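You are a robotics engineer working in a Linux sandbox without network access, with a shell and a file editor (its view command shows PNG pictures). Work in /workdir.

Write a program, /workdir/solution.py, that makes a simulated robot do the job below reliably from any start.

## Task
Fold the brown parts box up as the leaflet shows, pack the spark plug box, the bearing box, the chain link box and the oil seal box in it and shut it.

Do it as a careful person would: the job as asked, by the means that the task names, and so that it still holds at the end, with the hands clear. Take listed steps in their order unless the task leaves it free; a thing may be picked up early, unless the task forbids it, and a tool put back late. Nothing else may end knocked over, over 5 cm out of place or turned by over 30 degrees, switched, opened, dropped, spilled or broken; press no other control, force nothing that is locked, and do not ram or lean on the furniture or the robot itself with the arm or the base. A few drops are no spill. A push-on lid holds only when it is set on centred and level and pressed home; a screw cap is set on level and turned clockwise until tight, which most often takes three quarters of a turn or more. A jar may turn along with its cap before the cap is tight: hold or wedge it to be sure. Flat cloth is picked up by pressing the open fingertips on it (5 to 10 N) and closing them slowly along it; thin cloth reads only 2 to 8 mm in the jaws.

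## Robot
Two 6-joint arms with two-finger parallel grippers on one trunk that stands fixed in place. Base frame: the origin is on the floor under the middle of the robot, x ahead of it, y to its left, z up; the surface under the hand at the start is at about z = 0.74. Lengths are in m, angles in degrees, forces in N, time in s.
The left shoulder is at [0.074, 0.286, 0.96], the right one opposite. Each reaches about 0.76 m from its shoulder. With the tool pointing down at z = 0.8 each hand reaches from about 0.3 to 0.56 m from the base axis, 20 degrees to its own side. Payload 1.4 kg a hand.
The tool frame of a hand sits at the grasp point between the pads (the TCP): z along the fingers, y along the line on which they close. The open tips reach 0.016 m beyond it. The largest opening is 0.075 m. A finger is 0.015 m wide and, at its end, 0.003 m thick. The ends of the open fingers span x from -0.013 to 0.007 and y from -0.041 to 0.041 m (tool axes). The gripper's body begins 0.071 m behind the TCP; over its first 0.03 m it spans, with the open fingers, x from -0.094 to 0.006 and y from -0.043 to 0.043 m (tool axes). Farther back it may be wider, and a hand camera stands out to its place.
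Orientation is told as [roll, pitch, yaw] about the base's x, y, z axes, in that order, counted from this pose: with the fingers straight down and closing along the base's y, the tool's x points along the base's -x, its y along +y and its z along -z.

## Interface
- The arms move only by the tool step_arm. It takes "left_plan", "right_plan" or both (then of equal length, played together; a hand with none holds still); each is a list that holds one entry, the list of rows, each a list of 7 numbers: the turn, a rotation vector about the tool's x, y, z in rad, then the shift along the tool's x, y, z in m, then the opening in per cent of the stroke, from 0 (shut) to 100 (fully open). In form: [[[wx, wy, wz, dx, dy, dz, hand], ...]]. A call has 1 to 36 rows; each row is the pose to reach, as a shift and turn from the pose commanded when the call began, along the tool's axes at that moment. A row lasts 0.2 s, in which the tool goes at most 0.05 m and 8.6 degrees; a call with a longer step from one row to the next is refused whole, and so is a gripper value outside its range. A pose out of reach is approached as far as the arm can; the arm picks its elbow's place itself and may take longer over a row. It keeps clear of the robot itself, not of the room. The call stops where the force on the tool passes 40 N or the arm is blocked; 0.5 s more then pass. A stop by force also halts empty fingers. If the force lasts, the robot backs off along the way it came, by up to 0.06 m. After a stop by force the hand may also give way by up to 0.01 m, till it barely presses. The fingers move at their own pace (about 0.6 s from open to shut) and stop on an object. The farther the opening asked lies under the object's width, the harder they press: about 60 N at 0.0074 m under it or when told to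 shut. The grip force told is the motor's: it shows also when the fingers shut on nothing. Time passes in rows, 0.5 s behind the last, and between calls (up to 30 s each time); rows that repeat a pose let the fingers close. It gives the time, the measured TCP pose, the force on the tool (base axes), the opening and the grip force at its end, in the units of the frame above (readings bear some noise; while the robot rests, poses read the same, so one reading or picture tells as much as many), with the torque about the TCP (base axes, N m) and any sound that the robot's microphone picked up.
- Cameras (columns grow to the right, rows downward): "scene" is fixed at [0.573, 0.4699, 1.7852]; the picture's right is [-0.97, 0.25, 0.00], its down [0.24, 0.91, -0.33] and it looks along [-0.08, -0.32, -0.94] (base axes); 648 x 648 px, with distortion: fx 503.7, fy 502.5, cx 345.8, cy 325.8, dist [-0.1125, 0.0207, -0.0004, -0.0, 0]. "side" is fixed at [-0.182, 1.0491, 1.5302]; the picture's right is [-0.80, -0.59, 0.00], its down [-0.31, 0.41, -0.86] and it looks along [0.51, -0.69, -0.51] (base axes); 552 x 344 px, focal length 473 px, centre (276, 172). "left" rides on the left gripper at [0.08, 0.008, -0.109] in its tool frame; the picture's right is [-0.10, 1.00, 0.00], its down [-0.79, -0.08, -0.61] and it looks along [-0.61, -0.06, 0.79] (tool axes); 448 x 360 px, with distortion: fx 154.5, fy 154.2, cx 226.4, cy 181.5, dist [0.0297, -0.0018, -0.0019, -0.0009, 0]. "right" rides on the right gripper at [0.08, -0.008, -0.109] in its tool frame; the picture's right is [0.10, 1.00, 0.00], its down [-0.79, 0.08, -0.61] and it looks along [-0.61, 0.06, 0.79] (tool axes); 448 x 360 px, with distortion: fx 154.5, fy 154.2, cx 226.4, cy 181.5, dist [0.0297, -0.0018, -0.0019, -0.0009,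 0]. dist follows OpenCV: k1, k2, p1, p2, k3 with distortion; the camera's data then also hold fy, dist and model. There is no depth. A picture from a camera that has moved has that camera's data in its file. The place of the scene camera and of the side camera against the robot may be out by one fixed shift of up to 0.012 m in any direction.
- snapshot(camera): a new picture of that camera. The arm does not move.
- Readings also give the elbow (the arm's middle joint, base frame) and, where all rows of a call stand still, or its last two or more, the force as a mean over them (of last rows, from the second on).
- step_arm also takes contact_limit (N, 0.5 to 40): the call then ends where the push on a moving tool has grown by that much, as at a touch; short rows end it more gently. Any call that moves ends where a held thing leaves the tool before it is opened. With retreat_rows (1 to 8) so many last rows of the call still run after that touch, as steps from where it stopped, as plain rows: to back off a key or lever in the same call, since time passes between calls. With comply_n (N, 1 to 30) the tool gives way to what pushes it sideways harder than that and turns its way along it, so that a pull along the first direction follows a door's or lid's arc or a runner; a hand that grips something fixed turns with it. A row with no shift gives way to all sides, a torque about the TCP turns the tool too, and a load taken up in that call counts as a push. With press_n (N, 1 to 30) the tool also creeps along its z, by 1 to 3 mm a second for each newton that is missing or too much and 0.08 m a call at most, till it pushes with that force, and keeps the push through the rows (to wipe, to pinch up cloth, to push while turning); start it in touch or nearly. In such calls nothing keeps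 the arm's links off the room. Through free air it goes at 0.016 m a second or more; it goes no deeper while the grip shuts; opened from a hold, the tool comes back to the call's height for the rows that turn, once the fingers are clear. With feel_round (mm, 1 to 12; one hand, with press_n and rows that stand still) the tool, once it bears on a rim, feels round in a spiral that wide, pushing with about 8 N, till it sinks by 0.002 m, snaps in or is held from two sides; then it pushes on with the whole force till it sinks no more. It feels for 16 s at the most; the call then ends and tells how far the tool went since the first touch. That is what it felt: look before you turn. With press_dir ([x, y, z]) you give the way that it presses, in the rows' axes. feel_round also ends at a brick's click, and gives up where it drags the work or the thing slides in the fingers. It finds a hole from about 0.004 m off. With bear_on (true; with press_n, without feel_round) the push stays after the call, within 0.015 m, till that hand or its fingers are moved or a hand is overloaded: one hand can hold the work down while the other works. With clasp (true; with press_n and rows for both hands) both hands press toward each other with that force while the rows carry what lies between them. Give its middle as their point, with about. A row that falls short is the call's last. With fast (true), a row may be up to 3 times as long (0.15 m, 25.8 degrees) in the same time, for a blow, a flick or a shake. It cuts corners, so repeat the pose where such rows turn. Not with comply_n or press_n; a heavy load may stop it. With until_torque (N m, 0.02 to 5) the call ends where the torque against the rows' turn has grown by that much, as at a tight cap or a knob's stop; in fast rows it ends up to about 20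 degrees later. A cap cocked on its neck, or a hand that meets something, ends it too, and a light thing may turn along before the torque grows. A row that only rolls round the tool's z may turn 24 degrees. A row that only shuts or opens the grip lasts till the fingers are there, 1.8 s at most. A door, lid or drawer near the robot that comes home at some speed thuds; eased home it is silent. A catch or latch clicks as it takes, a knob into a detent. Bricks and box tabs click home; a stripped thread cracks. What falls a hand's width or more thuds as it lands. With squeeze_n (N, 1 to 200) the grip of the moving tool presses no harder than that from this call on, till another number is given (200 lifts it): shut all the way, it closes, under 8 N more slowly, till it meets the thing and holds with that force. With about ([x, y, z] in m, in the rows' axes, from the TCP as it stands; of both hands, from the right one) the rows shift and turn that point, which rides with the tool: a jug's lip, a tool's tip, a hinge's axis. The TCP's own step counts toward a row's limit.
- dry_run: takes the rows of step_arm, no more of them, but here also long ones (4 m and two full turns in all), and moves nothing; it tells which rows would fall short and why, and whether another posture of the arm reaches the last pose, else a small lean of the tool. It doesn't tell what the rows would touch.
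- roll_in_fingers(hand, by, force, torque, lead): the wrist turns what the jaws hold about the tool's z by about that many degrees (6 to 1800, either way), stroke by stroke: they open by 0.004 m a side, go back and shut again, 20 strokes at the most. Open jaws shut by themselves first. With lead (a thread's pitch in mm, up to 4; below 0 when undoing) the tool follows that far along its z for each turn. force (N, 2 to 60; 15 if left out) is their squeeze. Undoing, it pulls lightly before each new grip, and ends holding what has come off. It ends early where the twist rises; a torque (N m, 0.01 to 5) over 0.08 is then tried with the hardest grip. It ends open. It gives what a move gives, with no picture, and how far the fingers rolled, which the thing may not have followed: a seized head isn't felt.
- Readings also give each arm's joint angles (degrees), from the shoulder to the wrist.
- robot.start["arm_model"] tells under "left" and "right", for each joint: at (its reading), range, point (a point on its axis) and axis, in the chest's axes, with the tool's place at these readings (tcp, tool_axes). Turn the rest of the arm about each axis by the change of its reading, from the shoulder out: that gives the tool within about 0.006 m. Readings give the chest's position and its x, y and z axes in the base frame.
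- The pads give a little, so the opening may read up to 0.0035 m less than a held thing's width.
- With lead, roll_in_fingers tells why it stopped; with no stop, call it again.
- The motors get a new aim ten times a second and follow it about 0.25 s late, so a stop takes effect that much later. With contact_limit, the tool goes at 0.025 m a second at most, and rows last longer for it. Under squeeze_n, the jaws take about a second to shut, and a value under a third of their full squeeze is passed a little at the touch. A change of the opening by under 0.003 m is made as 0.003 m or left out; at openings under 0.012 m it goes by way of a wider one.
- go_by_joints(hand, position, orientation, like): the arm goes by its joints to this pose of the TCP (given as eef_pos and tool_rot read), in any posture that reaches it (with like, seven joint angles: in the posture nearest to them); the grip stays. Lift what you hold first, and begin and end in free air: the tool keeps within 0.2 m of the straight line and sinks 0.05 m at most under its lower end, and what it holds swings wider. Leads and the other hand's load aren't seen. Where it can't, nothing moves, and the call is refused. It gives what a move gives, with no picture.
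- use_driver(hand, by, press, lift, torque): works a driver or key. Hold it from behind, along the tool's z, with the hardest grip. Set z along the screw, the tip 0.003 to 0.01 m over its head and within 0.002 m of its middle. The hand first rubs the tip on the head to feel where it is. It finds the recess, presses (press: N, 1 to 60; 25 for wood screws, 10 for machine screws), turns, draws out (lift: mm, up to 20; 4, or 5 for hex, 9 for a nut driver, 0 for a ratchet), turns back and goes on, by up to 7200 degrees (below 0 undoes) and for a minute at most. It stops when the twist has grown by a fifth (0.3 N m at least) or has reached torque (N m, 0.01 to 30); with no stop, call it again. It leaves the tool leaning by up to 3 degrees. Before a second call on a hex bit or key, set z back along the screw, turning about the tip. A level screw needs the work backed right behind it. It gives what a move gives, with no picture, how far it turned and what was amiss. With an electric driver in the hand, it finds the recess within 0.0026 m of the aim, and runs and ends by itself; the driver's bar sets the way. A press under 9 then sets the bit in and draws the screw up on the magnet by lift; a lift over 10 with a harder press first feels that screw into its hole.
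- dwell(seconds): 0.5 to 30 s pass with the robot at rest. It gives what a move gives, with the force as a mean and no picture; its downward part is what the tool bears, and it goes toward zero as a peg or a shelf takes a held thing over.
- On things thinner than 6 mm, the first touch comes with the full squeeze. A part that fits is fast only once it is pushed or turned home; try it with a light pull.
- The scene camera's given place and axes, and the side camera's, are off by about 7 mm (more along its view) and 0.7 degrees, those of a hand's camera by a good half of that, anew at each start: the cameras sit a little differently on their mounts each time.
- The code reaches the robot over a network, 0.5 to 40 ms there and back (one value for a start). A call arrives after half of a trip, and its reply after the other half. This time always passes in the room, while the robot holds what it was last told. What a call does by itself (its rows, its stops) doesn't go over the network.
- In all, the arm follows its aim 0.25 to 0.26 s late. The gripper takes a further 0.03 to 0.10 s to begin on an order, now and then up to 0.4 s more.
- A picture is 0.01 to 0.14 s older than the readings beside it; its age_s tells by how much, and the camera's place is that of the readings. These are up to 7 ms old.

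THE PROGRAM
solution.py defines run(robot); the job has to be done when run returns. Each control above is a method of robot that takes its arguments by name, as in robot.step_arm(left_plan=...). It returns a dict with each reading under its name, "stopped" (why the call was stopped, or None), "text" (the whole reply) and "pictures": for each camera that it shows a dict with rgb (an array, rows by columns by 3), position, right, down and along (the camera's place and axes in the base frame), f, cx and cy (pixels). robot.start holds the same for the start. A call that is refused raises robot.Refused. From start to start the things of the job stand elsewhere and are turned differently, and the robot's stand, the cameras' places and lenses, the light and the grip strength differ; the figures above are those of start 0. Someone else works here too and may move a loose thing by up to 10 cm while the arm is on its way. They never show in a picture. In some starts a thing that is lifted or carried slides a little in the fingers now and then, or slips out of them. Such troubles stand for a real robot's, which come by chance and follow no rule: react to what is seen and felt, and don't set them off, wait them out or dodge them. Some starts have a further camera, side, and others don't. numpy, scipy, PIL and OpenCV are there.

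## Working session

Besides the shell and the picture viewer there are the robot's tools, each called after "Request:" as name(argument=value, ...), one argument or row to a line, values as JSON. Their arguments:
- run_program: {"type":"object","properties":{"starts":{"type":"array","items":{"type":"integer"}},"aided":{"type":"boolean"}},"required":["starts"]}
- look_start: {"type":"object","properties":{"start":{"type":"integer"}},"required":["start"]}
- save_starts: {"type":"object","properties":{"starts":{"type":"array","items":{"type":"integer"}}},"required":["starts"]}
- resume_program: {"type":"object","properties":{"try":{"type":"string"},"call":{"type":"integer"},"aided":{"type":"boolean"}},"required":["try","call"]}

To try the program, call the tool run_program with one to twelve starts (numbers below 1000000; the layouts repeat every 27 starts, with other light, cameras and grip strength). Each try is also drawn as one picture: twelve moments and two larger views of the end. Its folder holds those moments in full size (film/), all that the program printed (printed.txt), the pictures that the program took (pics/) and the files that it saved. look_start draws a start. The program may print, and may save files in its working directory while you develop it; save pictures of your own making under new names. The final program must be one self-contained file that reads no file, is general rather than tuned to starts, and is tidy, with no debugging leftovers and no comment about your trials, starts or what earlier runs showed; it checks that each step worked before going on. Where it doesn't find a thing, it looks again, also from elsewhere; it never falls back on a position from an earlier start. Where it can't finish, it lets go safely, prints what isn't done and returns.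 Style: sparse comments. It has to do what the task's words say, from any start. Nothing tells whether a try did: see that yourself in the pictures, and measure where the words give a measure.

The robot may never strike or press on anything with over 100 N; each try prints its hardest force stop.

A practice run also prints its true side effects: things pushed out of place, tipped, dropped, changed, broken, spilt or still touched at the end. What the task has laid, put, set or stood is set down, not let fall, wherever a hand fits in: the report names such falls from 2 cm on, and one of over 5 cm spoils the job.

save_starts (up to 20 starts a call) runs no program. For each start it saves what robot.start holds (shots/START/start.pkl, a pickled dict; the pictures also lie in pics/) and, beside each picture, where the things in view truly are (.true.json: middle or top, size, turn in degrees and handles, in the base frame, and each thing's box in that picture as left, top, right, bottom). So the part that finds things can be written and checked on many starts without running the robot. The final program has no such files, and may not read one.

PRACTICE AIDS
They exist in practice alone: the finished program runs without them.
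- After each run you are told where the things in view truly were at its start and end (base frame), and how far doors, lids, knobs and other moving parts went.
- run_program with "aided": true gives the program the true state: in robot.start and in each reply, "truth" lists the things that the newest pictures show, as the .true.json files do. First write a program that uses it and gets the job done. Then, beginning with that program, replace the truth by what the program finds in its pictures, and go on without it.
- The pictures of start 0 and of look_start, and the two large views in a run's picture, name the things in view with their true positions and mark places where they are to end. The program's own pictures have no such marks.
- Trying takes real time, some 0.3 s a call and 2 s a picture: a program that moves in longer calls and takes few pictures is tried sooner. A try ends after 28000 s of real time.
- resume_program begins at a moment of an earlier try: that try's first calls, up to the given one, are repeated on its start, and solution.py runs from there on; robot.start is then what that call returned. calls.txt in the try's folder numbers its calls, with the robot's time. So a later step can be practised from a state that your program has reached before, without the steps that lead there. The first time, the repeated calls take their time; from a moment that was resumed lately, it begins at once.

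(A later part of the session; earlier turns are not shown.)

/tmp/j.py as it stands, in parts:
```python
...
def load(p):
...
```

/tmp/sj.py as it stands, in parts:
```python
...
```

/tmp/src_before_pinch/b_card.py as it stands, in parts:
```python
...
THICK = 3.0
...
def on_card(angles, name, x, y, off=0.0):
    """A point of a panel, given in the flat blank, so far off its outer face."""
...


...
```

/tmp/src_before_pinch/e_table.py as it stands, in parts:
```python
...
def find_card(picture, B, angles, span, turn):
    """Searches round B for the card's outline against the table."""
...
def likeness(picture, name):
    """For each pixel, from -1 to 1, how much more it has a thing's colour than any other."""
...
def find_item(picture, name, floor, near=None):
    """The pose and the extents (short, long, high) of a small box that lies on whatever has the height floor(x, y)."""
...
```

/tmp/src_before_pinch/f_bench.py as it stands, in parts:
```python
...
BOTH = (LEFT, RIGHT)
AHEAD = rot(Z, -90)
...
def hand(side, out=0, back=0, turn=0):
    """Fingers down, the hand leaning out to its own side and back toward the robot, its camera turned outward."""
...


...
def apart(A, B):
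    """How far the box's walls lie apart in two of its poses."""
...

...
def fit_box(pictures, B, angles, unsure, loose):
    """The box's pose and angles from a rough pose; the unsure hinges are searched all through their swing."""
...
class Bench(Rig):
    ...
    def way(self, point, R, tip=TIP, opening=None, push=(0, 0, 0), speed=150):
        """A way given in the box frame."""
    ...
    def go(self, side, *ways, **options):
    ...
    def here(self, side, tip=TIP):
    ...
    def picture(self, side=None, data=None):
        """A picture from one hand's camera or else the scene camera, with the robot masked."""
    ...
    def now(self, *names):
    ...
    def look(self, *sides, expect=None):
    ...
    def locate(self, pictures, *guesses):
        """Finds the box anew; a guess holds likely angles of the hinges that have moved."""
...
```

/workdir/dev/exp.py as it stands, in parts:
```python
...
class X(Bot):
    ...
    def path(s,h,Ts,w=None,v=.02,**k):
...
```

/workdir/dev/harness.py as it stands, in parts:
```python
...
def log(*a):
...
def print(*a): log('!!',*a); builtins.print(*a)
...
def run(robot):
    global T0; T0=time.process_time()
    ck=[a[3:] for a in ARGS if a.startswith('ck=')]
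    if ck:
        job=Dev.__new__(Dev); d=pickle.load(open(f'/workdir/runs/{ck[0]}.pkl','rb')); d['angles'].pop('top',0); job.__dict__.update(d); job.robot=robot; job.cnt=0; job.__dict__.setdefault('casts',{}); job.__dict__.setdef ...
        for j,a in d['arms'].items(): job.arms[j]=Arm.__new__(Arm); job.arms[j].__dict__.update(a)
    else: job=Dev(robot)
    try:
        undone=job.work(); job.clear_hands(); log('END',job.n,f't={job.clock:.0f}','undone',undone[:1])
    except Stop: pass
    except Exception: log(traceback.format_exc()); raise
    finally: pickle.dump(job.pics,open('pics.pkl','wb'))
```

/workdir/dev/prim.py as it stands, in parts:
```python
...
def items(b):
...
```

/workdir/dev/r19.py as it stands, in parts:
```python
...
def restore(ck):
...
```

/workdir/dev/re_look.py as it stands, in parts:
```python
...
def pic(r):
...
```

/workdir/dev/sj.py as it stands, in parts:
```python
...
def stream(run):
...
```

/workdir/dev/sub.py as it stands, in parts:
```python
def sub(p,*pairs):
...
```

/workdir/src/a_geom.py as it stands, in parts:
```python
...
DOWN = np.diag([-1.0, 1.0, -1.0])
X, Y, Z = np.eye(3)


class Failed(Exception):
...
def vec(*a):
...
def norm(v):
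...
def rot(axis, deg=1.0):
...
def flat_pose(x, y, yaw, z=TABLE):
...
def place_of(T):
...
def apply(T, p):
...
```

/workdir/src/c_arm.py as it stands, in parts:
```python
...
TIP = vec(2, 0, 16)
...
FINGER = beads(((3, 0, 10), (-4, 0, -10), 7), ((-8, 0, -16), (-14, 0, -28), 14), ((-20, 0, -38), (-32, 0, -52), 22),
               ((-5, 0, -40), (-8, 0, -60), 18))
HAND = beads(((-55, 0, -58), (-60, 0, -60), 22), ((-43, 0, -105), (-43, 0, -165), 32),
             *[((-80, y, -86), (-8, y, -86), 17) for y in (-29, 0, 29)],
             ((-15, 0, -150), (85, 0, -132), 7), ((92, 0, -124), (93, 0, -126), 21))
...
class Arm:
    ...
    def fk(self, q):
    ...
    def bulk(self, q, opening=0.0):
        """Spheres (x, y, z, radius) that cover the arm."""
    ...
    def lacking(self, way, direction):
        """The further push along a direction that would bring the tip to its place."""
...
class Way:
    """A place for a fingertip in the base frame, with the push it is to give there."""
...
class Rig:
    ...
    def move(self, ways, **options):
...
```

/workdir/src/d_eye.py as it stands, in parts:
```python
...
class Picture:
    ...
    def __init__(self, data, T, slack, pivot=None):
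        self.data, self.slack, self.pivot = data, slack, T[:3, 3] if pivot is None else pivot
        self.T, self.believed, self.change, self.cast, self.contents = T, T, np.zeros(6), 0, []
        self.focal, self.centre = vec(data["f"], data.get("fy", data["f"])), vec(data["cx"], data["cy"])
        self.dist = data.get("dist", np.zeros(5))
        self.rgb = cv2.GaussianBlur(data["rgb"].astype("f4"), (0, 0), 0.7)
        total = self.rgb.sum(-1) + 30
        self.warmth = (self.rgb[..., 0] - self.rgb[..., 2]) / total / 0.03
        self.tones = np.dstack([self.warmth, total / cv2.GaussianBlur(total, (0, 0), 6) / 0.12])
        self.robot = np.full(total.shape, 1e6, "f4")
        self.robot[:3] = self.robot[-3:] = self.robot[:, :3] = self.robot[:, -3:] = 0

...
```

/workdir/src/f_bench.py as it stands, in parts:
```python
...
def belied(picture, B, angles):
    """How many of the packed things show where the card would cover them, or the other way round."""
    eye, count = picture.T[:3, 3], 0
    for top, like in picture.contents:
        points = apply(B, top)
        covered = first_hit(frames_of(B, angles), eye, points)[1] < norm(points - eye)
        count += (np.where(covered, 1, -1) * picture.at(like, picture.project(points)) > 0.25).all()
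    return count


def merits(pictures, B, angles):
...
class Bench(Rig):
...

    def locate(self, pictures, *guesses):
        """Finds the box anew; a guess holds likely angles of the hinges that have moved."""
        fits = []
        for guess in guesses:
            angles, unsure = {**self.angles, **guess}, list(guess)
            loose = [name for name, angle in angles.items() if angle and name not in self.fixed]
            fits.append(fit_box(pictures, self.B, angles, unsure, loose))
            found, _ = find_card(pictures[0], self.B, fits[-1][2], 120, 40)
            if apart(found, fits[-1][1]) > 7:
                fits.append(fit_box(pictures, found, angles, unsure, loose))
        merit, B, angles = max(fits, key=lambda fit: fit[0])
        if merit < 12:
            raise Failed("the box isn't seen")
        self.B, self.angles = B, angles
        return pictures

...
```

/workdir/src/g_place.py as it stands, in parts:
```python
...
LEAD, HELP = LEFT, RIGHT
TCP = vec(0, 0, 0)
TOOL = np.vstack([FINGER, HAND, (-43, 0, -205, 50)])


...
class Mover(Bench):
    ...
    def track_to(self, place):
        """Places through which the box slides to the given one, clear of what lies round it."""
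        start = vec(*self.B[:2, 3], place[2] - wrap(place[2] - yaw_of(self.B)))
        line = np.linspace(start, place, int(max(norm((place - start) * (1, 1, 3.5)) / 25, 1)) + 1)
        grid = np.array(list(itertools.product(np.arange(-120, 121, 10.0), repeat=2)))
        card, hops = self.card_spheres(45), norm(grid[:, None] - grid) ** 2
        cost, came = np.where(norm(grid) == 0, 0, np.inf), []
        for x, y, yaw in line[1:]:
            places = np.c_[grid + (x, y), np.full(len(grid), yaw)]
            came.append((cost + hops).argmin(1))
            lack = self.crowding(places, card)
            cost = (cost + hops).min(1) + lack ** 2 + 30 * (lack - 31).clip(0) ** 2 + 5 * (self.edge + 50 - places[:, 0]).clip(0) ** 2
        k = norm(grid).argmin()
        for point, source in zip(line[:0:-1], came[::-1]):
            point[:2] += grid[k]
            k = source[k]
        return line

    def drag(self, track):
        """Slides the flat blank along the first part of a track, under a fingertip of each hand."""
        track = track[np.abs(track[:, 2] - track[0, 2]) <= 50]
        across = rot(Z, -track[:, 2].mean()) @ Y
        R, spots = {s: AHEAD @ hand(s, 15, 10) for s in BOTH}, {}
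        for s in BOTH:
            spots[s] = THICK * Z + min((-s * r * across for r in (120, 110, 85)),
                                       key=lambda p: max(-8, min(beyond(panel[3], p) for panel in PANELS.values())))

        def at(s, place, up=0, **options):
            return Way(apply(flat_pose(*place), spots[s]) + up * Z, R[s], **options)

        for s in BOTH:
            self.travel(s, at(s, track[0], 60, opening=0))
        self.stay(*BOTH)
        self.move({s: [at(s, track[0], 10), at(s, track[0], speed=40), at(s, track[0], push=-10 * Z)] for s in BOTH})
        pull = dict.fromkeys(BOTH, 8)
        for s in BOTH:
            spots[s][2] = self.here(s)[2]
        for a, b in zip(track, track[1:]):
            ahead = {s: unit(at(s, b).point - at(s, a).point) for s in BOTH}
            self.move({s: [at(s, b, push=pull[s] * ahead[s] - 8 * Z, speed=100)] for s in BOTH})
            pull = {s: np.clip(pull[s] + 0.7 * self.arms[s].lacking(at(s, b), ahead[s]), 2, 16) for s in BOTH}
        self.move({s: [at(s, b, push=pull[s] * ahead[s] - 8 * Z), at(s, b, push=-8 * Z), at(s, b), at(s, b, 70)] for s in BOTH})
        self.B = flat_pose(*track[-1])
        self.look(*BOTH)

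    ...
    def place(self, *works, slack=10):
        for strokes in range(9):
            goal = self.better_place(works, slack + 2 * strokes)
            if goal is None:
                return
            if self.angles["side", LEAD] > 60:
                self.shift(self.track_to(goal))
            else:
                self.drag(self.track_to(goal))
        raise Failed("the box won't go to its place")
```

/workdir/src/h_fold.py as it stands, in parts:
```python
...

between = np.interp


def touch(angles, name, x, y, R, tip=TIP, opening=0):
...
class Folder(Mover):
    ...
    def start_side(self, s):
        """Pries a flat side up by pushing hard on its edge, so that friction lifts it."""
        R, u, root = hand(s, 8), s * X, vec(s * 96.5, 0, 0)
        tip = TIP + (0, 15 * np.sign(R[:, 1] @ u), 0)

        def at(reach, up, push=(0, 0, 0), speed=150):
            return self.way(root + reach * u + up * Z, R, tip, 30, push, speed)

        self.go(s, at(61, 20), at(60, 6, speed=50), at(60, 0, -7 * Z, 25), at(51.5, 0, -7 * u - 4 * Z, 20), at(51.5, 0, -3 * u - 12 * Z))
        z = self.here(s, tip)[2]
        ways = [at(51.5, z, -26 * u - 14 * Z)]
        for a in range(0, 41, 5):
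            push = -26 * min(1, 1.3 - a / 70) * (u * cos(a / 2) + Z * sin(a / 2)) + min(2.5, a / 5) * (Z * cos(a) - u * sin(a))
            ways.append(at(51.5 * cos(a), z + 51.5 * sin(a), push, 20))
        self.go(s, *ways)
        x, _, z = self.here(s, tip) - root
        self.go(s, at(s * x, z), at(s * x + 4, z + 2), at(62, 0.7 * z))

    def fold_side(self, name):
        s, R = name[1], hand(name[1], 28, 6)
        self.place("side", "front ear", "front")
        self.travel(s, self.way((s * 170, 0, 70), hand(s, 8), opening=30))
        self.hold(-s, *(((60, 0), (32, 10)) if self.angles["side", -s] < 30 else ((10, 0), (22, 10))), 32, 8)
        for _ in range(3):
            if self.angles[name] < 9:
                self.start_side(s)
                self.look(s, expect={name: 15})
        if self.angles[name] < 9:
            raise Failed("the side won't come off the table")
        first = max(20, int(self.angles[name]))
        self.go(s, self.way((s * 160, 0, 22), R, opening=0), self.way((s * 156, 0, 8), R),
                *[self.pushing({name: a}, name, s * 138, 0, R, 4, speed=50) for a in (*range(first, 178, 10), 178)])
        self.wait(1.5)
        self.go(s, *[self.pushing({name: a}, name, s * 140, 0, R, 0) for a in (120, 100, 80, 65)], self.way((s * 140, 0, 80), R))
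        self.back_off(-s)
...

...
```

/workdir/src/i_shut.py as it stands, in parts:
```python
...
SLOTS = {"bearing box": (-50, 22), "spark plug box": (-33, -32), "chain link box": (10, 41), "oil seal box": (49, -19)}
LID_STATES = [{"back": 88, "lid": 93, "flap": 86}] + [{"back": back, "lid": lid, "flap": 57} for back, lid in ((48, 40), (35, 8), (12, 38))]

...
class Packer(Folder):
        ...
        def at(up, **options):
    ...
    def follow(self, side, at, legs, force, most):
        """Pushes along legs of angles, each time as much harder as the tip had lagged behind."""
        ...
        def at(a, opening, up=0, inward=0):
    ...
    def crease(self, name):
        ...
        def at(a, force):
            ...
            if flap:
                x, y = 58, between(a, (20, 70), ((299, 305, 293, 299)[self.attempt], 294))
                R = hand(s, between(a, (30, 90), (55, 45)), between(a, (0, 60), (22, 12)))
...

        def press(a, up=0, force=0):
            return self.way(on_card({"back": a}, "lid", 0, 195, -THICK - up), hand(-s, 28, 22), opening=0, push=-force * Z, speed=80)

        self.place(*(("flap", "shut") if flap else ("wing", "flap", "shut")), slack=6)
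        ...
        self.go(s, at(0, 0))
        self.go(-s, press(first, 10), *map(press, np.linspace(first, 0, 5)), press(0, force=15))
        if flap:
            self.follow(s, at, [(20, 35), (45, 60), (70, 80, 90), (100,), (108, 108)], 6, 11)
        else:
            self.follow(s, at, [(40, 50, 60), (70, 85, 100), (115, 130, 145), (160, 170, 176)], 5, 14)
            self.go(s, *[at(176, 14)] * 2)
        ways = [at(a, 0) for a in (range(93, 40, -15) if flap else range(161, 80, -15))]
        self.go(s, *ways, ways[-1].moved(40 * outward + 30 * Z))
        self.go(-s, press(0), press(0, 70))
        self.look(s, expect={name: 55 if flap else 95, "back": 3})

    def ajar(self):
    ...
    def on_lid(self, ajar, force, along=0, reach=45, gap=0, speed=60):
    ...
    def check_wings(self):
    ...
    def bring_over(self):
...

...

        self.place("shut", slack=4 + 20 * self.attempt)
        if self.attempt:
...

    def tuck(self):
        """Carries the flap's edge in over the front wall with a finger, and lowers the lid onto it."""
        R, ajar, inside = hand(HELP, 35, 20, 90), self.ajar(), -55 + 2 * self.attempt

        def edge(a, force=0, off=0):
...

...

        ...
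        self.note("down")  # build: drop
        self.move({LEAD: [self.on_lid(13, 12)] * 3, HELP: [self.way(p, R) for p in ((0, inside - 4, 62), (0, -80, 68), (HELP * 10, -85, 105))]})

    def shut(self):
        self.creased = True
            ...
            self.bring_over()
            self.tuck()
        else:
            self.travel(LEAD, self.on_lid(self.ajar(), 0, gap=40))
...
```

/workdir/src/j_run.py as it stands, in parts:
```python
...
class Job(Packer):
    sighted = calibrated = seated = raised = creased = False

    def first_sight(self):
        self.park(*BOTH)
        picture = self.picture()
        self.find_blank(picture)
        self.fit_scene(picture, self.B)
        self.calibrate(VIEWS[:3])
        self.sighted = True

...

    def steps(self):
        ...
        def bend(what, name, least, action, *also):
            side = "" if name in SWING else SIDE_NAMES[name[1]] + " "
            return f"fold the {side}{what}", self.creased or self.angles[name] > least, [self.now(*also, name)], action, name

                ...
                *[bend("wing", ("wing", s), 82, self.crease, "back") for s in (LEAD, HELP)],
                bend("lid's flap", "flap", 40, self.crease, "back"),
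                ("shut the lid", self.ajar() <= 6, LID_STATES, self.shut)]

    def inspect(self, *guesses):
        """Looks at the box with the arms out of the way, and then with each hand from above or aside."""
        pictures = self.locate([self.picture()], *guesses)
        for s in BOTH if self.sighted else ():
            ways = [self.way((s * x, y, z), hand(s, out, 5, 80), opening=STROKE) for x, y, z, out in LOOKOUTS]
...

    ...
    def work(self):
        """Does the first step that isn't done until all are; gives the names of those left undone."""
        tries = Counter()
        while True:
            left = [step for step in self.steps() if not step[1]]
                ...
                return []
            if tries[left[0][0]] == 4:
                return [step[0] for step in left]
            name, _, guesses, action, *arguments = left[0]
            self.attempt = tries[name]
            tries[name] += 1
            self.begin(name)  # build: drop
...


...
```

View /tmp/m.png

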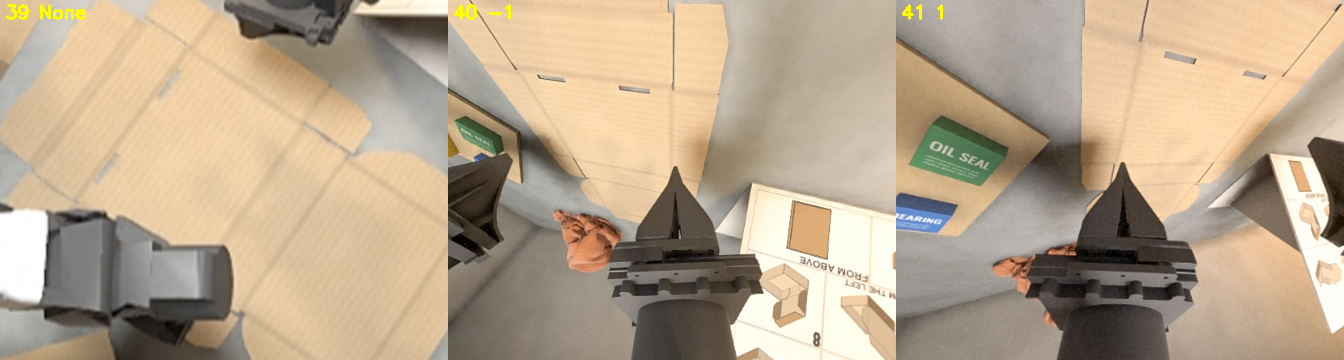

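```bash
cd /workdir; cat dev/re_look.py; cat dev/r19.py; dev/lg 093_start81 'FOLD THE LID' 150; dev/lg 093_start104 'FOLD THE LID' 150
```

```text
"""re_look.py RUN n : replays the look that ended at call n, and draws the edges"""
import sys; sys.path[:0]=['/workdir/dev','/workdir/src']
from show import *
from j_run import *
def pic(r):
    p=Picture({**r['data'],'rgb':rgb(r)},r['T'],r['slack'],r['pivot']); m=cv2.imdecode(r['mask'],0).astype('f4'); p.robot=np.where(m>=255,1e6,m*8).astype('f4'); p.rec=r; return p
def group(R,n):
    last=[r for r in R if r['n']==n][-1]; return [r for r in R if r.get('fitA') is not None and n-12<r['n']<=n and r['fitA']==last['fitA']]
def draw(p,B,A,k=2):
    i=rgb(p.rec)[...,::-1]; i=(255*(i/max(np.percentile(i,99),60)).clip(0,1)**.75).astype('u1'); e=Edges(p,frames_of(B,A)); c=e.find(2); px=p.project(e.points)
    if p.rec['side'] is None:
        o=p.project(apply(B,(0,30,20)))-(112,90); k=4; i=cv2.getRectSubPix(i,(224,180),tuple(map(float,o+(111.5,89.5)))); px=px-o
    i=cv2.resize(i,None,fx=k,fy=k,interpolation=cv2.INTER_CUBIC)
    for q,v in zip(px,c): cv2.circle(i,tuple(int(x) for x in (q+.5)*k),2,(0,255,0) if v>.35 else (0,0,255),-1)
    return i
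if __name__=='__main__':
    G=group(load(sys.argv[1]),int(sys.argv[2])); P=[pic(r) for r in G]; r=G[-1]
    b=Bench.__new__(Bench); b.B=r['B']; b.angles=dict(r['angles']); b.fixed=set()
    b.locate(P,r['expect']); print({k:round(v) for k,v in b.angles.items() if abs(v)>2},merits(P,b.B,b.angles))
    ims=[draw(p,b.B,b.angles) for p in P]
    for k in r['expect'] or ():
        print(k); a=range(*SWING[k if k in SWING else k[0]],5); print(vec(*a).astype(int)); print(np.array([merits(P,b.B,{**b.angles,k:x}) for x in a]).T.round().astype(int))
    A={**b.angles,**(r['expect'] or {})}; ims+=[draw(p,b.B,A) for p in P]; sheet(ims,len(P))
import sys,pickle
sys.path[:0]=['/workdir/src','/workdir/dev']
from j_run import *
np.set_printoptions(precision=1,suppress=True,linewidth=200)
def restore(ck):
    job=Job.__new__(Job); d=pickle.load(open(f'/workdir/runs/{ck}.pkl','rb')); job.__dict__.update(d); job.arms={}
    for j,a in d['arms'].items(): job.arms[j]=Arm.__new__(Arm); job.arms[j].__dict__.update(a)
    return job
if __name__=='__main__':
    j=restore('066_start19/ck_234'); arm=j.arms[RIGHT]
    q=j.arms[LEFT].solve(vec(240,350,950),AHEAD@hand(LEFT,0,0,20))[0]; j.arms[LEFT].q=q
    T,size=j.items.pop('bearing box'); R,lean=j.grasp_for(T,size); print(T[:3,3],lean)
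    g=Way(apply(T,72*Z),T[:3,:3]@R); arm.goal=arm.q=arm.solve(g.point,g.R)[0]; arm.opening=0
    slot=j.way((-55,22,80),hand(RIGHT,lean,0,90))
    path=j.route(RIGHT,slot); print(j.least)
    for a,b in zip(path,path[1:]):
        for t in np.linspace(0,1,8):
            q=a+t*(b-a); S=arm.bulk(q,45); tip=apply(arm.jacobian(q)[0],TIP)
            print(q,apply(inv(j.B),tip),round(j.room(S)),round(j.room(np.array([[*tip,28]]))))
== 093_start81
366 t=593 cpu=82 FOLD THE LID'S FLAP
   place [332. -16. -67.] 1.7s
 370 stay box(324,-1,-72) err(-3,-7,-0.3) back=2/3 Lw=96/94 Rw=98 m 60 36 [1 1 0]
 376 shift box(330,-15,-68) err(-3,-7,0.0) back=3/3 Lw=96/94 Rw=98 m 57 37 [-3  1  0]
 380 stay box(330,-16,-68) err(-2,-8,0.0) back=2/3 Lw=96/94 Rw=98/95 m 82 20 [0 1 0]
   # 386 ["right hand out of reach, approached as far as the arm can: row 1 (row 1: the arm can't take that pose from this posture; short by 0.0 m and
!! fold the lid's flap: the arm stopped: out of reach
 396 inspect box(335,-10,-69) err(-2,-8,-0.6) back=7 Lw=96/94 Rw=97 m 97
 402 inspect box(335,-10,-68) err(-2,-8,-0.2) back=11/13 flap=4 Lw=97 Rw=97 m 97 73 73 [ 0 -1  0] [1 1 1]
402 t=655 cpu=93 FOLD THE LID'S FLAP
 406 stay box(335,-11,-68) err(-2,-8,-0.1) back=10/13 flap=3/0 Lw=97/94 Rw=97/95 m 79 19 [ 0  2 -1]
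 415 stay box(336,-4,-66) err(-3,-7,-0.4) back=13/14 flap=3/0 Lw=97/94 Rw=97/95 m 75 17 [-1  1 -1]
 426 crease box(337,-3,-67) err(-3,-8,-0.3) back=3/3 flap=10/12 Lw=97/94 Rw=97/95 m 79 19 [1 0 0]
426 t=695 cpu=99 FOLD THE LID'S FLAP
 430 stay box(337,-2,-67) err(-3,-8,-0.2) back=3/3 flap=11/12 Lw=98/94 Rw=97/95 m 84 22 [ 1 -2  0]
 439 stay box(338,4,-67) err(-2,-7,-0.8) back=11/13 flap=10/12 Lw=98/94 Rw=97/95 m 76 20 [0 0 0]
 450 crease box(339,6,-68) err(-2,-7,-0.7) back=1/3 flap=50/47 Lw=98/94 Rw=96/95 m 78 12 [ 0  0 -1]
450 t=728 cpu=104 SHUT THE LID
   place [360.   0. -83.] 1.5s
 454 stay box(339,8,-68) err(-3,-6,-0.9) back=1/3 flap=49 Lw=97/94 Rw=97 m 61 32 [1 0 1]
 460 shift box(362,-1,-83) err(-1,-6,-0.7) back=2/3 flap=49 Lw=97/94 Rw=98 m 52 31 [-2  2  0]
 464 stay box(361,-2,-83) err(-0,-7,-0.5) back=2/3 flap=48/47 Lw=97/94 Rw=98/95 m 82 21 [-1  1  0]
 473 stay box(368,4,-82) err(0,-7,-0.2) back=12/15 flap=47/47 Lw=97/94 Rw=98 m 95 38 [ 1 -2  2]
 480 check_wings box(371,3,-83) err(1,-7,-0.3) back=90 lid=61/60 flap=47/47 Lw=97/94 Rw=98/95 m 13 11 10 [2 0 1] [2 0 3]
 485 check_wings box(371,4,-83) err(-0,-6,-0.4) back=88/90 lid=59/56 flap=47/47 Lw=96/94 Rw=98/95 m 15 4 15 [ 4 -2  2] [-2  0 -1]
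 499 inspect box(275,-8,-67) err(-5,27,-1.4) back=87 lid=89 flap=24/65 Lw=96/94 Rw=98/95 m 32
 505 inspect box(275,-8,-67) err(-38,35,5.6) back=88/46 lid=88/32 flap=83/65 Lw=96/94 Rw=98/95 m 32 -27 -24 [ 2  3 -2] [-2 -2  0]
END 508 t=876 undone []
== 093_start104
814 t=1152 cpu=301 FOLD THE LID'S FLAP
   place [324. -56. -56.] 2.0s
 818 stay box(331,-68,-65) err(7,2,-0.3) back=2/3 Lw=98 Rw=95 m 79 42 [ 3 -6 -1]
 824 shift box(327,-61,-57) err(8,1,-0.8) back=3/3 Lw=98/95 Rw=95 m 86 48 [-2  0  0]
 828 stay box(327,-61,-57) err(8,0,-0.7) back=3/3 Lw=99/95 Rw=96/94 m 58 19 [-1  1  0]
 837 stay box(328,-57,-55) err(9,1,-0.8) back=12/14 Lw=99/95 Rw=96/95 m 55 15 [-1  0  1]
 848 crease box(329,-54,-55) err(9,1,-0.5) back=2/3 flap=49/46 Lw=99/95 Rw=96/94 m 56 17 [0 1 0]
848 t=1206 cpu=311 SHUT THE LID
   place [348.   0. -71.] 1.4s
 852 stay box(328,-53,-56) err(7,1,-0.7) back=2/3 flap=48 Lw=99 Rw=96 m 84 42 [ 3 -5  0]
 858 shift box(352,-1,-70) err(7,3,-0.3) back=2/3 flap=47 Lw=99/95 Rw=96 m 88 51 [-4  1  2]
 862 stay box(351,-1,-70) err(7,3,-0.5) back=2/3 flap=46/46 Lw=99/95 Rw=95/94 m 49 21 [-1  2  0]
 871 stay box(355,6,-70) err(7,3,-1.1) back=12/15 flap=46/46 Lw=99/95 Rw=96 m 93 35 [ 5 -1  4]
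   near things -3 call 873
 878 check_wings box(361,4,-74) err(7,3,-0.2) back=89 lid=62/62 flap=47/46 Lw=98/95 Rw=96/97 m 18 13 9 [ 3 -1  0] [3 0 5]
 883 check_wings box(361,4,-74) err(7,4,-0.3) back=90/90 lid=59/58 flap=46/46 Lw=98/95 Rw=96/94 m 29 9 11 [3 1 0] [0 0 2]
 897 inspect box(360,-0,-73) err(7,4,-1.2) back=48 lid=41 flap=24/1 Lw=98/95 Rw=95/94 m 81
 903 inspect box(360,-0,-73) err(7,4,-1.2) back=48 lid=46/48 flap=5/1 Lw=98/95 Rw=95/94 m 89 58 53 [ 0 -3  2] [0 1 2]
!! shut the lid: the lid has sprung up
 909 inspect box(360,-0,-73) err(7,4,-1.1) back=48 lid=41 flap=24 Lw=98/95 Rw=94/94 m 82
 915 inspect box(359,-0,-73) err(7,4,-1.2) back=47 lid=49/48 flap=-3/1 Lw=98/95 Rw=94/94 m 89 65 64 [-1 -2  1] [1 0 1]
915 t=1361 cpu=380 SHUT THE LID
   place [348.   0. -71.] 1.1s
 918 stay box(360,-0,-73) err(7,4,-1.3) back=48/48 lid=48/48 flap=-3 Lw=98/95 Rw=95 m 78 41 [ 1 -3  1]
 924 shift box(354,-3,-71) err(7,3,-1.2) back=48/48 lid=48/48 flap=-3/1 Lw=97/95 Rw=95 m 72 43 [-3  0  1]
 929 stay box(353,-3,-71) err(7,3,-1.3) back=47/48 lid=48/48 flap=-3/1 Lw=98/95 Rw=95/94 m 79 41 54 [0 1 4] [3 0 4]
 933 bring_over box(354,-3,-71) err(8,4,-0.4) back=34/38 lid=44/41 flap=-3/1 Lw=98/95 Rw=95/95 m 83 52 53 [-2  2 -1] [ 0 -2  2]
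 937 stay box(354,-3,-72) err(7,3,-0.5) back=35 lid=44/41 flap=-3 Lw=98/95 Rw=95/95 m 79 42 [ 4 -2  2]
 944 check_wings box(343,1,-66) err(6,7,-1.7) back=90/84 lid=60/66 flap=-3/1 Lw=98/94 Rw=95/94 m 20 11 12 [ 1 -2  0] [4 3 6]
 949 check_wings box(343,1,-65) err(6,7,-0.8) back=89/84 lid=62/67 Lw=98/94 Rw=94/94 m 21 10 19 [ 1 -1  1] [3 1 1]
 963 inspect box(377,17,-56) err(8,10,-0.6) back=88 lid=-8/51 flap=52/-1 Lw=98/93 Rw=94 m 26
 969 inspect box(375,15,-56) err(8,7,-0.8) back=58/49 lid=37/51 flap=14/-1 Lw=98/93 Rw=94/94 m 34 43 40 [2 1 1] [3 4 1]
!! shut the lid: the lid has sprung up
 975 inspect box(370,12,-56) err(8,1,-0.7) back=51 lid=48/51 Lw=98/93 Rw=94 m 85
 981 inspect box(370,12,-56) err(8,1,-0.7) back=50/49 lid=50/51 flap=-3/-1 Lw=98/93 Rw=94/94 m 85 56 61 [ 0 -1  1] [2 1 3]
981 t=1524 cpu=449 SHUT THE LID
 986 stay box(369,12,-56) err(8,1,-0.8) back=49/49 lid=51/51 flap=-3/-1 Lw=98/93 Rw=94/94 m 79 51 56 [-1  2  4] [4 1 7]
   lean off 986 right 9
 990 bring_over box(370,12,-56) err(9,1,-0.9) back=36/38 lid=47/44 flap=-3/-1 Lw=98/95 Rw=94/95 m 81 47 46 [-4  2 -2] [ 2 -2  1]
 994 stay box(369,12,-56) err(8,1,-1.0) back=36 lid=47/44 flap=-3 Lw=98/95 Rw=94/95 m 78 38 [ 4 -1  1]
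 1001 check_wings box(315,0,-24) err(7,19,-0.8) back=91/66 lid=35/58 flap=-3/-1 Lw=98 Rw=94/94 m 7 8 2 [1 2 1] [1 1 2]
!! shut the lid: the wings haven't gone in
 1011 inspect box(316,2,-23) err(7,20,-0.4) back=82 lid=96/53 flap=-6/-1 Lw=98/95 Rw=94 m 23
 1017 inspect box(315,2,-23) err(20,53,-15.3) back=82/43 lid=97/46 flap=-6/-1 Lw=98/95 Rw=94/94 m 21 -23 -24 [1 0 0] [ 0 -2  0]
END 1020 t=1630 undone []
```

```bash
cd /workdir; cat > dev/re_inspect.py <<'E'
"""replays the scene-only look of every inspect in the shut step"""
import sys; sys.path[:0]=['/workdir/dev','/workdir/src']
from re_look import *
from r19 import restore
import glob,time
def cases(run):
    R=load(run); cks=sorted(int(c.split('_')[-1][:-4]) for c in glob.glob(f'/workdir/runs/{run}/ck_*.pkl'))
    L=[int(l.split()[0]) for l in open(f'/workdir/runs/{run}/log.txt') if ' inspect ' in l and '[' not in l]
    for n in L:
        r=[r for r in R if r['n']==n][-1]
        if 'shut' not in r['step']: continue
        j=restore(f'{run}/ck_{max(c for c in cks if c<=n)}'); j.B=r['B']; j.angles=dict(r['angles']); j.angles.pop('top',0)
        p=pic(r); p.cast=j.casts.get(None,0)
        if not isinstance(j.packed,dict): continue
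        p.contents=[(top, cv2.dilate(likeness(p, name), np.ones((5, 5)))) for name, top in j.packed.items()]
        true=[x for x in R if n<=x['n']<=n+6][-1]['true']
        yield n,j,p,r,true
if __name__=='__main__':
  for run in sys.argv[1:]:
    for n,j,p,r,true in cases(run):
        print(run,n,'true',place_of(r['TB']).round(),[round(true[k]) for k in('back','lid','flap')],'from',place_of(j.B).round(),'items',[bool(find_item(p,k,j.floor)) for k in j.packed])
        for g in LID_STATES:
            A={**j.angles,**g}; F,s=find_card(p,j.B,A,160,60)
            m,B,A=fit_box([p],F,A,list(g),[k for k,a in A.items() if a and k not in j.fixed])
            print('   ',place_of(F).round(),round(s,2),'->',place_of(B).round(),round(m),[round(A[k]) for k in g])
E
OMP_NUM_THREADS=1 python dev/re_inspect.py 093_start81 093_start104 093_start82 093_start84
```

```text
093_start81 499 true [252. -23. -66.] [46, 32, 65] from [371.   4. -83.] items [True, True, True, True]
    [279.  -8. -69.] 0.36 -> [276.  -8. -68.] 31 [88, 88, 86]
    [251. -18. -67.] 0.39 -> [249. -19. -68.] 40 [47, 35, 59]
    [212. -20. -90.] 0.22 -> [211. -20. -90.] 0 [78, 26, 19]
    [212. -20. -89.] 0.23 -> [211. -20. -90.] 0 [77, 28, 14]
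093_start104 897 true [354.   5. -72.] [90, 48, 1] from [361.   4. -74.] items [True, True, True, True]
    [391.  10. -74.] 0.46 -> [390.  10. -73.] 25 [96, 85, 39]
    [360.  -1. -74.] 0.59 -> [360.  -0. -73.] 81 [48, 42, 22]
    [265. -30. -76.] 0.28 -> [266. -25. -79.] 0 [80, 77, 6]
    [271. -29. -76.] 0.3 -> [269. -25. -77.] 0 [85, 75, -8]
093_start104 909 true [354.   5. -72.] [90, 48, 1] from [360.  -0. -73.] items [True, True, True, True]
    [390.   9. -73.] 0.45 -> [390.  10. -73.] 24 [96, 85, 39]
    [360.  -0. -74.] 0.58 -> [360.  -0. -73.] 82 [48, 41, 24]
    [367.   1. -74.] 0.31 -> [360.  -0. -73.] 73 [70, 8, 54]
    [367.   1. -74.] 0.31 -> [360.  -0. -73.] 71 [48, 38, 49]
093_start104 963 true [364.  18. -55.] [49, 51, -1] from [343.   1. -65.] items [True, True, True, True]
    [398.  32. -54.] 0.39 -> [396.  30. -55.] 23 [88, 68, 49]
    [368.  11. -55.] 0.51 -> [370.  12. -56.] 83 [50, 47, 5]
    [369.  11. -55.] 0.31 -> [369.  12. -56.] 64 [75, 7, 57]
    [368.  10. -56.] 0.31 -> [370.  12. -56.] 84 [50, 48, 4]
093_start104 975 true [364.  18. -55.] [49, 51, -1] from [375.  15. -56.] items [True, True, True, True]
    [393.  30. -56.] 0.4 -> [397.  31. -55.] 17 [96, 53, 58]
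    [367.   9. -55.] 0.51 -> [370.  12. -56.] 83 [50, 47, 5]
    [284. -42. -63.] 0.25 -> [283. -41. -63.] 0 [84, 88, 14]
    [369.  11. -55.] 0.3 -> [370.  12. -56.] 76 [49, 45, 16]
093_start104 1011 true [301. -14. -23.] [43, 46, -1] from [315.   0. -24.] items [True, False, True, True]
    [305. -24. -23.] 0.38 -> [306. -20. -24.] 23 [3, 92, 84]
    [306. -25. -22.] 0.34 -> [306. -20. -24.] 56 [51, 54, 2]
    [304. -24. -21.] 0.29 -> [306. -20. -24.] 39 [93, -13, 54]
    [304. -24. -21.] 0.27 -> [306. -20. -24.] 45 [51, 45, 37]
093_start82 462 true [361. -25. -78.] [88, 95, 85] from [368. -33. -79.] items [False, False, False, False]
    [364. -29. -80.] 0.63 -> [363. -30. -79.] 60 [85, 93, 82]
    [363. -29. -78.] 0.39 -> [363. -30. -79.] 59 [85, 98, 58]
    [363. -28. -77.] 0.34 -> [363. -30. -79.] 59 [86, 98, 57]
    [230. -44. -76.] 0.28 -> [229. -43. -79.] 0 [94, 77, 86]
093_start84 456 true [356.  55. -80.] [88, 95, 85] from [357.  52. -80.] items [False, False, False, False]
    [357.  52. -80.] 0.63 -> [353.  53. -80.] 61 [83, 94, 80]
    [353.  54. -80.] 0.4 -> [353.  53. -80.] 62 [83, 95, 56]
    [224.  37. -80.] 0.36 -> [218.  38. -80.] 2 [92, 81, 57]
    [227.  40. -81.] 0.35 -> [227.  40. -80.] 0 [78, 52, 54]
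```

```bash
cd /workdir; cat dev/sub.py; grep -n "out of reach" runs/093_start81/log.txt | cut -c1-400; cat > /tmp/j2.py <<'E'
import sys; sys.path[:0]=['/workdir/dev']
from sj import *
for n,st,fn,d in stream('093_start81'):
    if 383<=n<=387:
        for k,v in d.items(): print(n,k,'q',v[0],'goal',v[1],'aim',v[2])
for n,st,fn,d in stream('093_start102'):
    if n in (31,58,80):
        j=restore('093_start102/ck_96')
        for k,v in d.items():
            S=j.arms[k].bulk(v[2]); i=(S[:,0]-S[:,3]+1e3*(S[:,2]>1000)+1e3*(np.arange(len(S))>2*len(FINGER)+len(HAND))).argmin()
            print(n,k,'tip',apply(j.arms[k].fk(v[2]),TIP),'nearest',S[i])
E
python /tmp/j2.py
```

```text
def sub(p,*pairs):
    p='/workdir/'+('' if '/' in p else 'src/')+p; s=open(p).read()
    for a,b in zip(pairs[::2],pairs[1::2]):
        assert s.count(a)==1,(p,a,s.count(a)); s=s.replace(a,b)
    open(p,'w').write(s)
86:   # 386 ["right hand out of reach, approached as far as the arm can: row 1 (row 1: the arm can't take that pose from this posture; short by 0.0 m and 3.0 degrees)"] [array([1., 1., 3.]), array([ 0., -1.,  1.])]
87:!! fold the lid's flap: the arm stopped: out of reach
383 1 q [ 33.6  40.5  95.2   0.2 102.    6.2] goal [ 33.5  40.5  95.1  -1.6 102.1   6. ] aim [ 33.6  40.2  95.2  -2.2 102.7   5.4]
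384 -1 q [  0.8  60.3  90.4 -14.9  49.6  45.6] goal [  0.6  60.3  90.4 -15.3  49.4  45.7] aim [  0.7  60.6  90.3 -15.9  50.   46.3]
385 1 q [32.6 51.2 75.3 15.9 99.9  6.5] goal [32.5 51.7 74.3 19.  99.8  6.5] aim [32.4 52.  74.1 19.6 99.2  7.1]
386 1 q [ 32.6  51.3  74.8  17.2 100.    6.8] goal [ 35.9  45.5  71.6  28.4 101.6   9.4] aim [ 35.9  45.2  71.5  29.  102.2  10. ]
387 -1 q [  0.8  60.4  90.3 -15.5  49.8  45.9] goal [  0.8  60.3  90.4 -15.5  49.8  45.9] aim [  0.9  60.6  90.3 -16.1  50.4  46.5]
387 1 q [ 32.6  51.3  75.3  16.6 100.    6.8] goal [ 32.6  51.3  74.8  17.2 100.    6.8] aim [ 32.6  51.3  74.8  17.2 100.    6.8]
31 -1 tip [375.7 323.7 736.7] nearest [257.5 351.  859.6  21. ]
31 1 tip [274.2  83.3 733.2] nearest [169.6  43.9 853.4  21. ]
58 -1 tip [346.7 329.9 739.7] nearest [227.2 358.3 860.8  21. ]
58 1 tip [267.5  96.2 739. ] nearest [165.3  50.9 858.8  21. ]
80 -1 tip [274.2 324.5 735.6] nearest [158.8 348.2 861.   21. ]
80 1 tip [367.9 106.1 741.7] nearest [254.6  61.7 853.6  21. ]
```

```bash
cd /workdir; PYTHONPATH=dev python - <<'E'
from sub import sub
sub('g_place.py',
'''int(max(norm((place - start) * (1, 1, 3.5)) / 25, 1)) + 1)''','''int(max(norm((place - start) * (1, 1, 3.5)) / 25, 3)) + 1)''',
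'''        across = rot(Z, -track[:, 2].mean()) @ Y
        R, spots = {s: AHEAD @ hand(s, 15, 10) for s in BOTH}, {}
''','''        across, spots = rot(Z, -track[:, 2].mean()) @ Y, {}
''',
'''        def at(s, place, up=0, **options):
            return Way(apply(flat_pose(*place), spots[s]) + up * Z, R[s], **options)
''','''        def at(s, place, up=0, on=0, **options):
            point = apply(flat_pose(*place), spots[s])
            return Way(point + up * Z + on, AHEAD @ hand(s, 15, between(point[0], (230, 335), (-25, 10))), **options)
''',
'''            self.move({s: [at(s, b, push=pull[s] * ahead[s] - 8 * Z, speed=100)] for s in BOTH})
            pull = {s: np.clip(pull[s] + 0.7 * self.arms[s].lacking(at(s, b), ahead[s]), 2, 16) for s in BOTH}
        self.move({s: [at(s, b, push=pull[s] * ahead[s] - 8 * Z), at(s, b, push=-8 * Z), at(s, b), at(s, b, 70)] for s in BOTH})
''','''            ways = {s: at(s, b, on=FLEX * ahead[s], push=pull[s] * ahead[s] - 8 * Z, speed=100) for s in BOTH}
            self.move({s: [ways[s]] for s in BOTH})
            pull = {s: np.clip(pull[s] + 0.7 * self.arms[s].lacking(ways[s], ahead[s]), 2, 16) for s in BOTH}
        self.move({s: [at(s, b, push=-8 * Z), at(s, b), at(s, b, 70)] for s in BOTH})
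''',
'''TCP = vec(0, 0, 0)
''','''TCP = vec(0, 0, 0)
FLEX = 4
''',
'''slack + 2 * strokes)''','''slack + 2 * strokes + 15 * self.attempt)''')
sub('h_fold.py','''between = np.interp

''','',
'''        ways = [at(51.5, z, -26 * u - 14 * Z)]
        for a in range(0, 41, 5):
''','''        self.go(s, at(51.5, z, -26 * u - 14 * Z))
        root += u * np.clip((self.here(s, tip) - root) @ u - 51.5, -9, 0)
        ways = [at(51.5, z, -26 * u - 10 * Z)]
        for a in range(0, 41, 5):
''',
'''at(62, 0.7 * z))
''','''at(70, 28))
        return s * x > 25
''',
'''so that friction lifts it."""''','''so that friction lifts it; tells whether the finger held."""''',
'''                self.start_side(s)
                self.look(s, expect={name: 15})
''','''                held = self.start_side(s)
                self.look(*BOTH, expect={name: 15 if held else 0})
''')
sub('a_geom.py','''X, Y, Z = np.eye(3)
''','''X, Y, Z = np.eye(3)
between = np.interp
''')
sub('d_eye.py','''        self.T, self.believed, self.change, self.cast, self.contents = T, T, np.zeros(6), 0, []
''','''        self.T, self.believed, self.change, self.cast = T, T, np.zeros(6), 0
        self.contents, self.showing = [], 0
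''')
sub('f_bench.py','''    eye, count = picture.T[:3, 3], 0
''','''    eye, count, unexplained = picture.T[:3, 3], 0, picture.showing - 1
''',
'''> 0.25).all()
    return count
''','''> 0.25).all()
        unexplained -= not covered.all()
    return count + max(0, unexplained)
''',
'''    def locate(self, pictures, *guesses):''','''    def locate(self, pictures, *guesses, span=(120, 40)):''',
'''            fits.append(fit_box(pictures, self.B, angles, unsure, loose))
            found, _ = find_card(pictures[0], self.B, fits[-1][2], 120, 40)
            if apart(found, fits[-1][1]) > 7:
                fits.append(fit_box(pictures, found, angles, unsure, loose))
''','''            own = [fit_box(pictures, self.B, angles, unsure, loose)]
            for shape in [own[0][2], angles][:1 + bool(guess)]:
                found, _ = find_card(pictures[0], self.B, shape, *span)
                if min(apart(found, fit[1]) for fit in own) > 7:
                    own.append(fit_box(pictures, found, angles, unsure, loose))
            fits += own
''')
sub('j_run.py','''        pictures = self.locate([self.picture()], *guesses)
''','''        picture = self.picture()
        picture.showing = sum(bool(find_item(picture, name, self.floor)) for name in self.packed)
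        pictures = self.locate([picture], *guesses, span=(170, 60))
''',
'''self.creased or self.angles[name] > least, [self.now(*also, name)], action, name''','''self.creased or self.angles[name] > least, [self.now(*also, name)], action, name''',
'''bend("lid's flap", "flap", 40, self.crease, "back")''','''bend("flap", "flap", 60 - 4 * self.tries["fold the flap"], self.crease, "back")''',
'''    sighted = calibrated = seated = raised = creased = False

''','''    sighted = calibrated = seated = raised = creased = False

    def __init__(self, robot):
        super().__init__(robot)
        self.tries = Counter()

''',
'''        tries = Counter()
        while True''','''        while True''',
'''            if tries[left[0][0]] == 4:''','''            if self.tries[left[0][0]] == 5:''',
'''            self.attempt = tries[name]
            tries[name] += 1''','''            self.attempt = self.tries[name]
            self.tries[name] += 1''')
sub('i_shut.py','''((299, 305, 293, 299)[self.attempt], 294)''','''((295, 288, 301)[self.attempt % 3], 294)''',
'''        def press(a, up=0, force=0):
            return self.way(on_card({"back": a}, "lid", 0, 195, -THICK - up), hand(-s, 28, 22), opening=0, push=-force * Z, speed=80)
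''','''        def press(a, up=0, push=(0, 0, 0)):
            return self.way(on_card({"back": a}, "lid", 0, 195, -THICK - up), hand(-s, 28, 22), opening=0, push=push, speed=80)
''',
'''press(0, force=15))''','''press(0, push=-15 * Z))''',
'''            self.follow(s, at, [(20, 35), (45, 60), (70, 80, 90), (100,), (108, 108)], 6, 11)
''','''            self.follow(s, at, [(20, 35), (45, 60)], 6, 11)
            self.go(-s, press(0, push=(0, 6, -15)))
            self.follow(s, at, [(70, 80, 90), (100,), (112,), (120,) * 6], 8, 11)
''',
'''range(93, 40, -15)''','''range(100, 50, -15)''',
'''{name: 55 if flap else 95, "back": 3}''','''{name: 60 if flap else 95, "back": 3}''',
'''slack=4 + 20 * self.attempt)''','''slack=4)''',
'''"flap": 57}''','''"flap": 62}''',
'''    def tuck(self):''','''    def tuck(self, inside):''',
'''        R, ajar, inside = hand(HELP, 35, 20, 90), self.ajar(), -55 + 2 * self.attempt
''','''        R, ajar = hand(HELP, 35, 20, 90), self.ajar()
''',
'''(HELP * 10, -85, 105))]})
''','''(HELP * 10, -85, 105))]})
        self.locate([self.picture(s) for s in (None, *BOTH)], *[{"back": 88, "lid": lid, "flap": 95} for lid in (81, 71)])
''',
'''            self.tuck()
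''','''            for inside in (-55, -52, -49):
                self.tuck(inside)
                if self.ajar() < 16:
                    break
                self.go(LEAD, self.on_lid(30, 3.5))
                self.check_wings()
            else:
                raise Failed("the flap hasn't gone in")
''')
E
sed -i "s/job.__dict__.setdefault('laid',set());/job.__dict__.setdefault('laid',set()); job.tries=Counter();/" dev/harness.py
python dev/build.py dev ck=093_start104/ck_848; ls runs/093_start104/ck_848*
```

```text
dev 2023 lines
runs/093_start104/ck_848.pkl
```

Request:
resume_program(
  try="093_start104",
  call=848,
  aided=true,
)

```text
start 104: the program crashed; ended at 1339 s after 78 calls; force stops 0; side effects: none; picture: runs/095_start104/film.png
truly, at the start (base frame, m): brown parts box middle [0.458, 0.084, 0.741], turned -102.0 degrees; spark plug box middle [0.504, -0.324, 0.76], turned 45.0 degrees; brown parts box inside top [0.46, 0.084, 0.743], turned -102.0 degrees; bearing box middle [0.564, -0.264, 0.758], turned 45.0 degrees; chain link box middle [0.422, -0.242, 0.758], turned 45.0 degrees; oil seal box middle [0.482, -0.182, 0.757], turned 45.0 degrees; brown parts box inner wall middle [0.307, 0.116, 0.741], turned to -0.0 degrees (shut 90.0, open 0.0); brown parts box right front ear middle [0.338, -0.015, 0.741], turned to -0.0 degrees (shut 90.0, open 0.0); brown parts box wall top middle [0.335, 0.11, 0.741], turned to -0.0 degrees (shut 90.0, open 0.0); brown parts box front wall middle [0.363, 0.104, 0.741], turned to -0.0 degrees (shut 90.0, open 0.0); brown parts box right side middle [0.434, -0.035, 0.741], turned to 0.0 degrees (shut 90.0, open 0.0); brown parts box left front ear middle [0.388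, 0.224, 0.741], turned to -0.0 degrees (shut 90.0, open 0.0); brown parts box left side middle [0.483, 0.204, 0.741], turned to 0.0 degrees (shut 90.0, open 0.0); brown parts box right back ear middle [0.528, -0.055, 0.741], turned to 0.0 degrees (shut 90.0, open 0.0); brown parts box back wall middle [0.554, 0.064, 0.741], turned to -0.0 degrees (shut 90.0, open 0.0); brown parts box left back ear middle [0.578, 0.184, 0.741], turned to 0.0 degrees (shut 90.0, open 0.0)
truly, at the end (base frame, m): brown parts box middle [0.348, 0.005, 0.741], turned -72.0 degrees; spark plug box middle [0.305, 0.021, 0.754], turned -160.0 degrees; brown parts box inside top [0.349, 0.005, 0.743], turned -72.0 degrees; bearing box middle [0.349, 0.054, 0.752], turned 112.0 degrees; chain link box middle [0.389, 0.006, 0.752], turned -161.0 degrees; oil seal box middle [0.348, -0.054, 0.751], turned -160.0 degrees; brown parts box right front ear middle [0.303, -0.08, 0.766], turned to 89.6 degrees (shut 90.0, open 0.0); brown parts box left side middle [0.317, 0.097, 0.767], turned to 89.7 degrees (shut 90.0, open 0.0); brown parts box left lid wing middle [0.324, 0.092, 0.77], turned to 94.7 degrees (shut 90.0, open 0.0); order board middle [0.495, -0.251, 0.744], turned 45.0 degrees; brown parts box right side middle [0.378, -0.086, 0.767], turned to 91.5 degrees (shut 90.0, open 0.0); brown parts box right lid wing middle [0.381, -0.08, 0.77], turned to 94.2 degrees (shut 90.0, open 0.0); brown parts box left front ear middle [0.262, 0.047, 0.767], turned to 89.6 degrees (shut 90.0, open 0.0); brown parts box left back ear middle [0.391, 0.091, 0.767], turned to 89.5 degrees (shut 90.0, open 0.0); brown parts box wall top middle [0.283, -0.017, 0.792], turned to 92.4 degrees (shut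 90.0, open 0.0); brown parts box front wall middle [0.279, -0.018, 0.767], turned to 89.5 degrees (shut 90.0, open 0.0)
truly, parts that move: brown parts box inner wall turns from 90 (shut) to 0 (open) degrees: -0 at the start, -0 to 109.7 on the way, 86.8 at the end; brown parts box right front ear turns from 90 (shut) to 0 (open) degrees: -0 at the start, -77.7 to 157.3 on the way, 89.6 at the end; brown parts box wall top turns from 90 (shut) to 0 (open) degrees: -0 at the start, -0 to 98.1 on the way, 92.4 at the end; brown parts box front wall turns from 90 (shut) to 0 (open) degrees: -0 at the start, -0 to 90.6 on the way, 89.5 at the end; brown parts box right side turns from 90 (shut) to 0 (open) degrees: 0 at the start, 0 to 160.9 on the way, 91.5 at the end; brown parts box left front ear turns from 90 (shut) to 0 (open) degrees: -0 at the start, -78.3 to 155.8 on the way, 89.6 at the end; brown parts box left side turns from 90 (shut) to 0 (open) degrees: 0 at the start, 0 to 161 on the way, 89.7 at the end; brown parts box right back ear turns from 90 (shut) to 0 (open) degrees: 0 at the start, -77.7 to 157.6 on the way, 90 at the end
Traceback (most recent call last):
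  File "solution.py", line 2020, in run
    undone=job.work(); job.clear_hands(); log('END',job.n,f't={job.clock:.0f}','undone',undone[:1])
  File "solution.py", line 1892, in work
    action(*arguments)
    ~~~~~~^^^^^^^^^^^^
  File "solution.py", line 1789, in shut
    self.inspect(*LID_STATES)
    ~~~~~~~~~~~~^^^^^^^^^^^^^
  File "solution.py", line 1841, in inspect
    pictures = self.locate([picture], *guesses, span=(170, 60))
TypeError: Dev.locate() got an unexpected keyword argument 'span'
```

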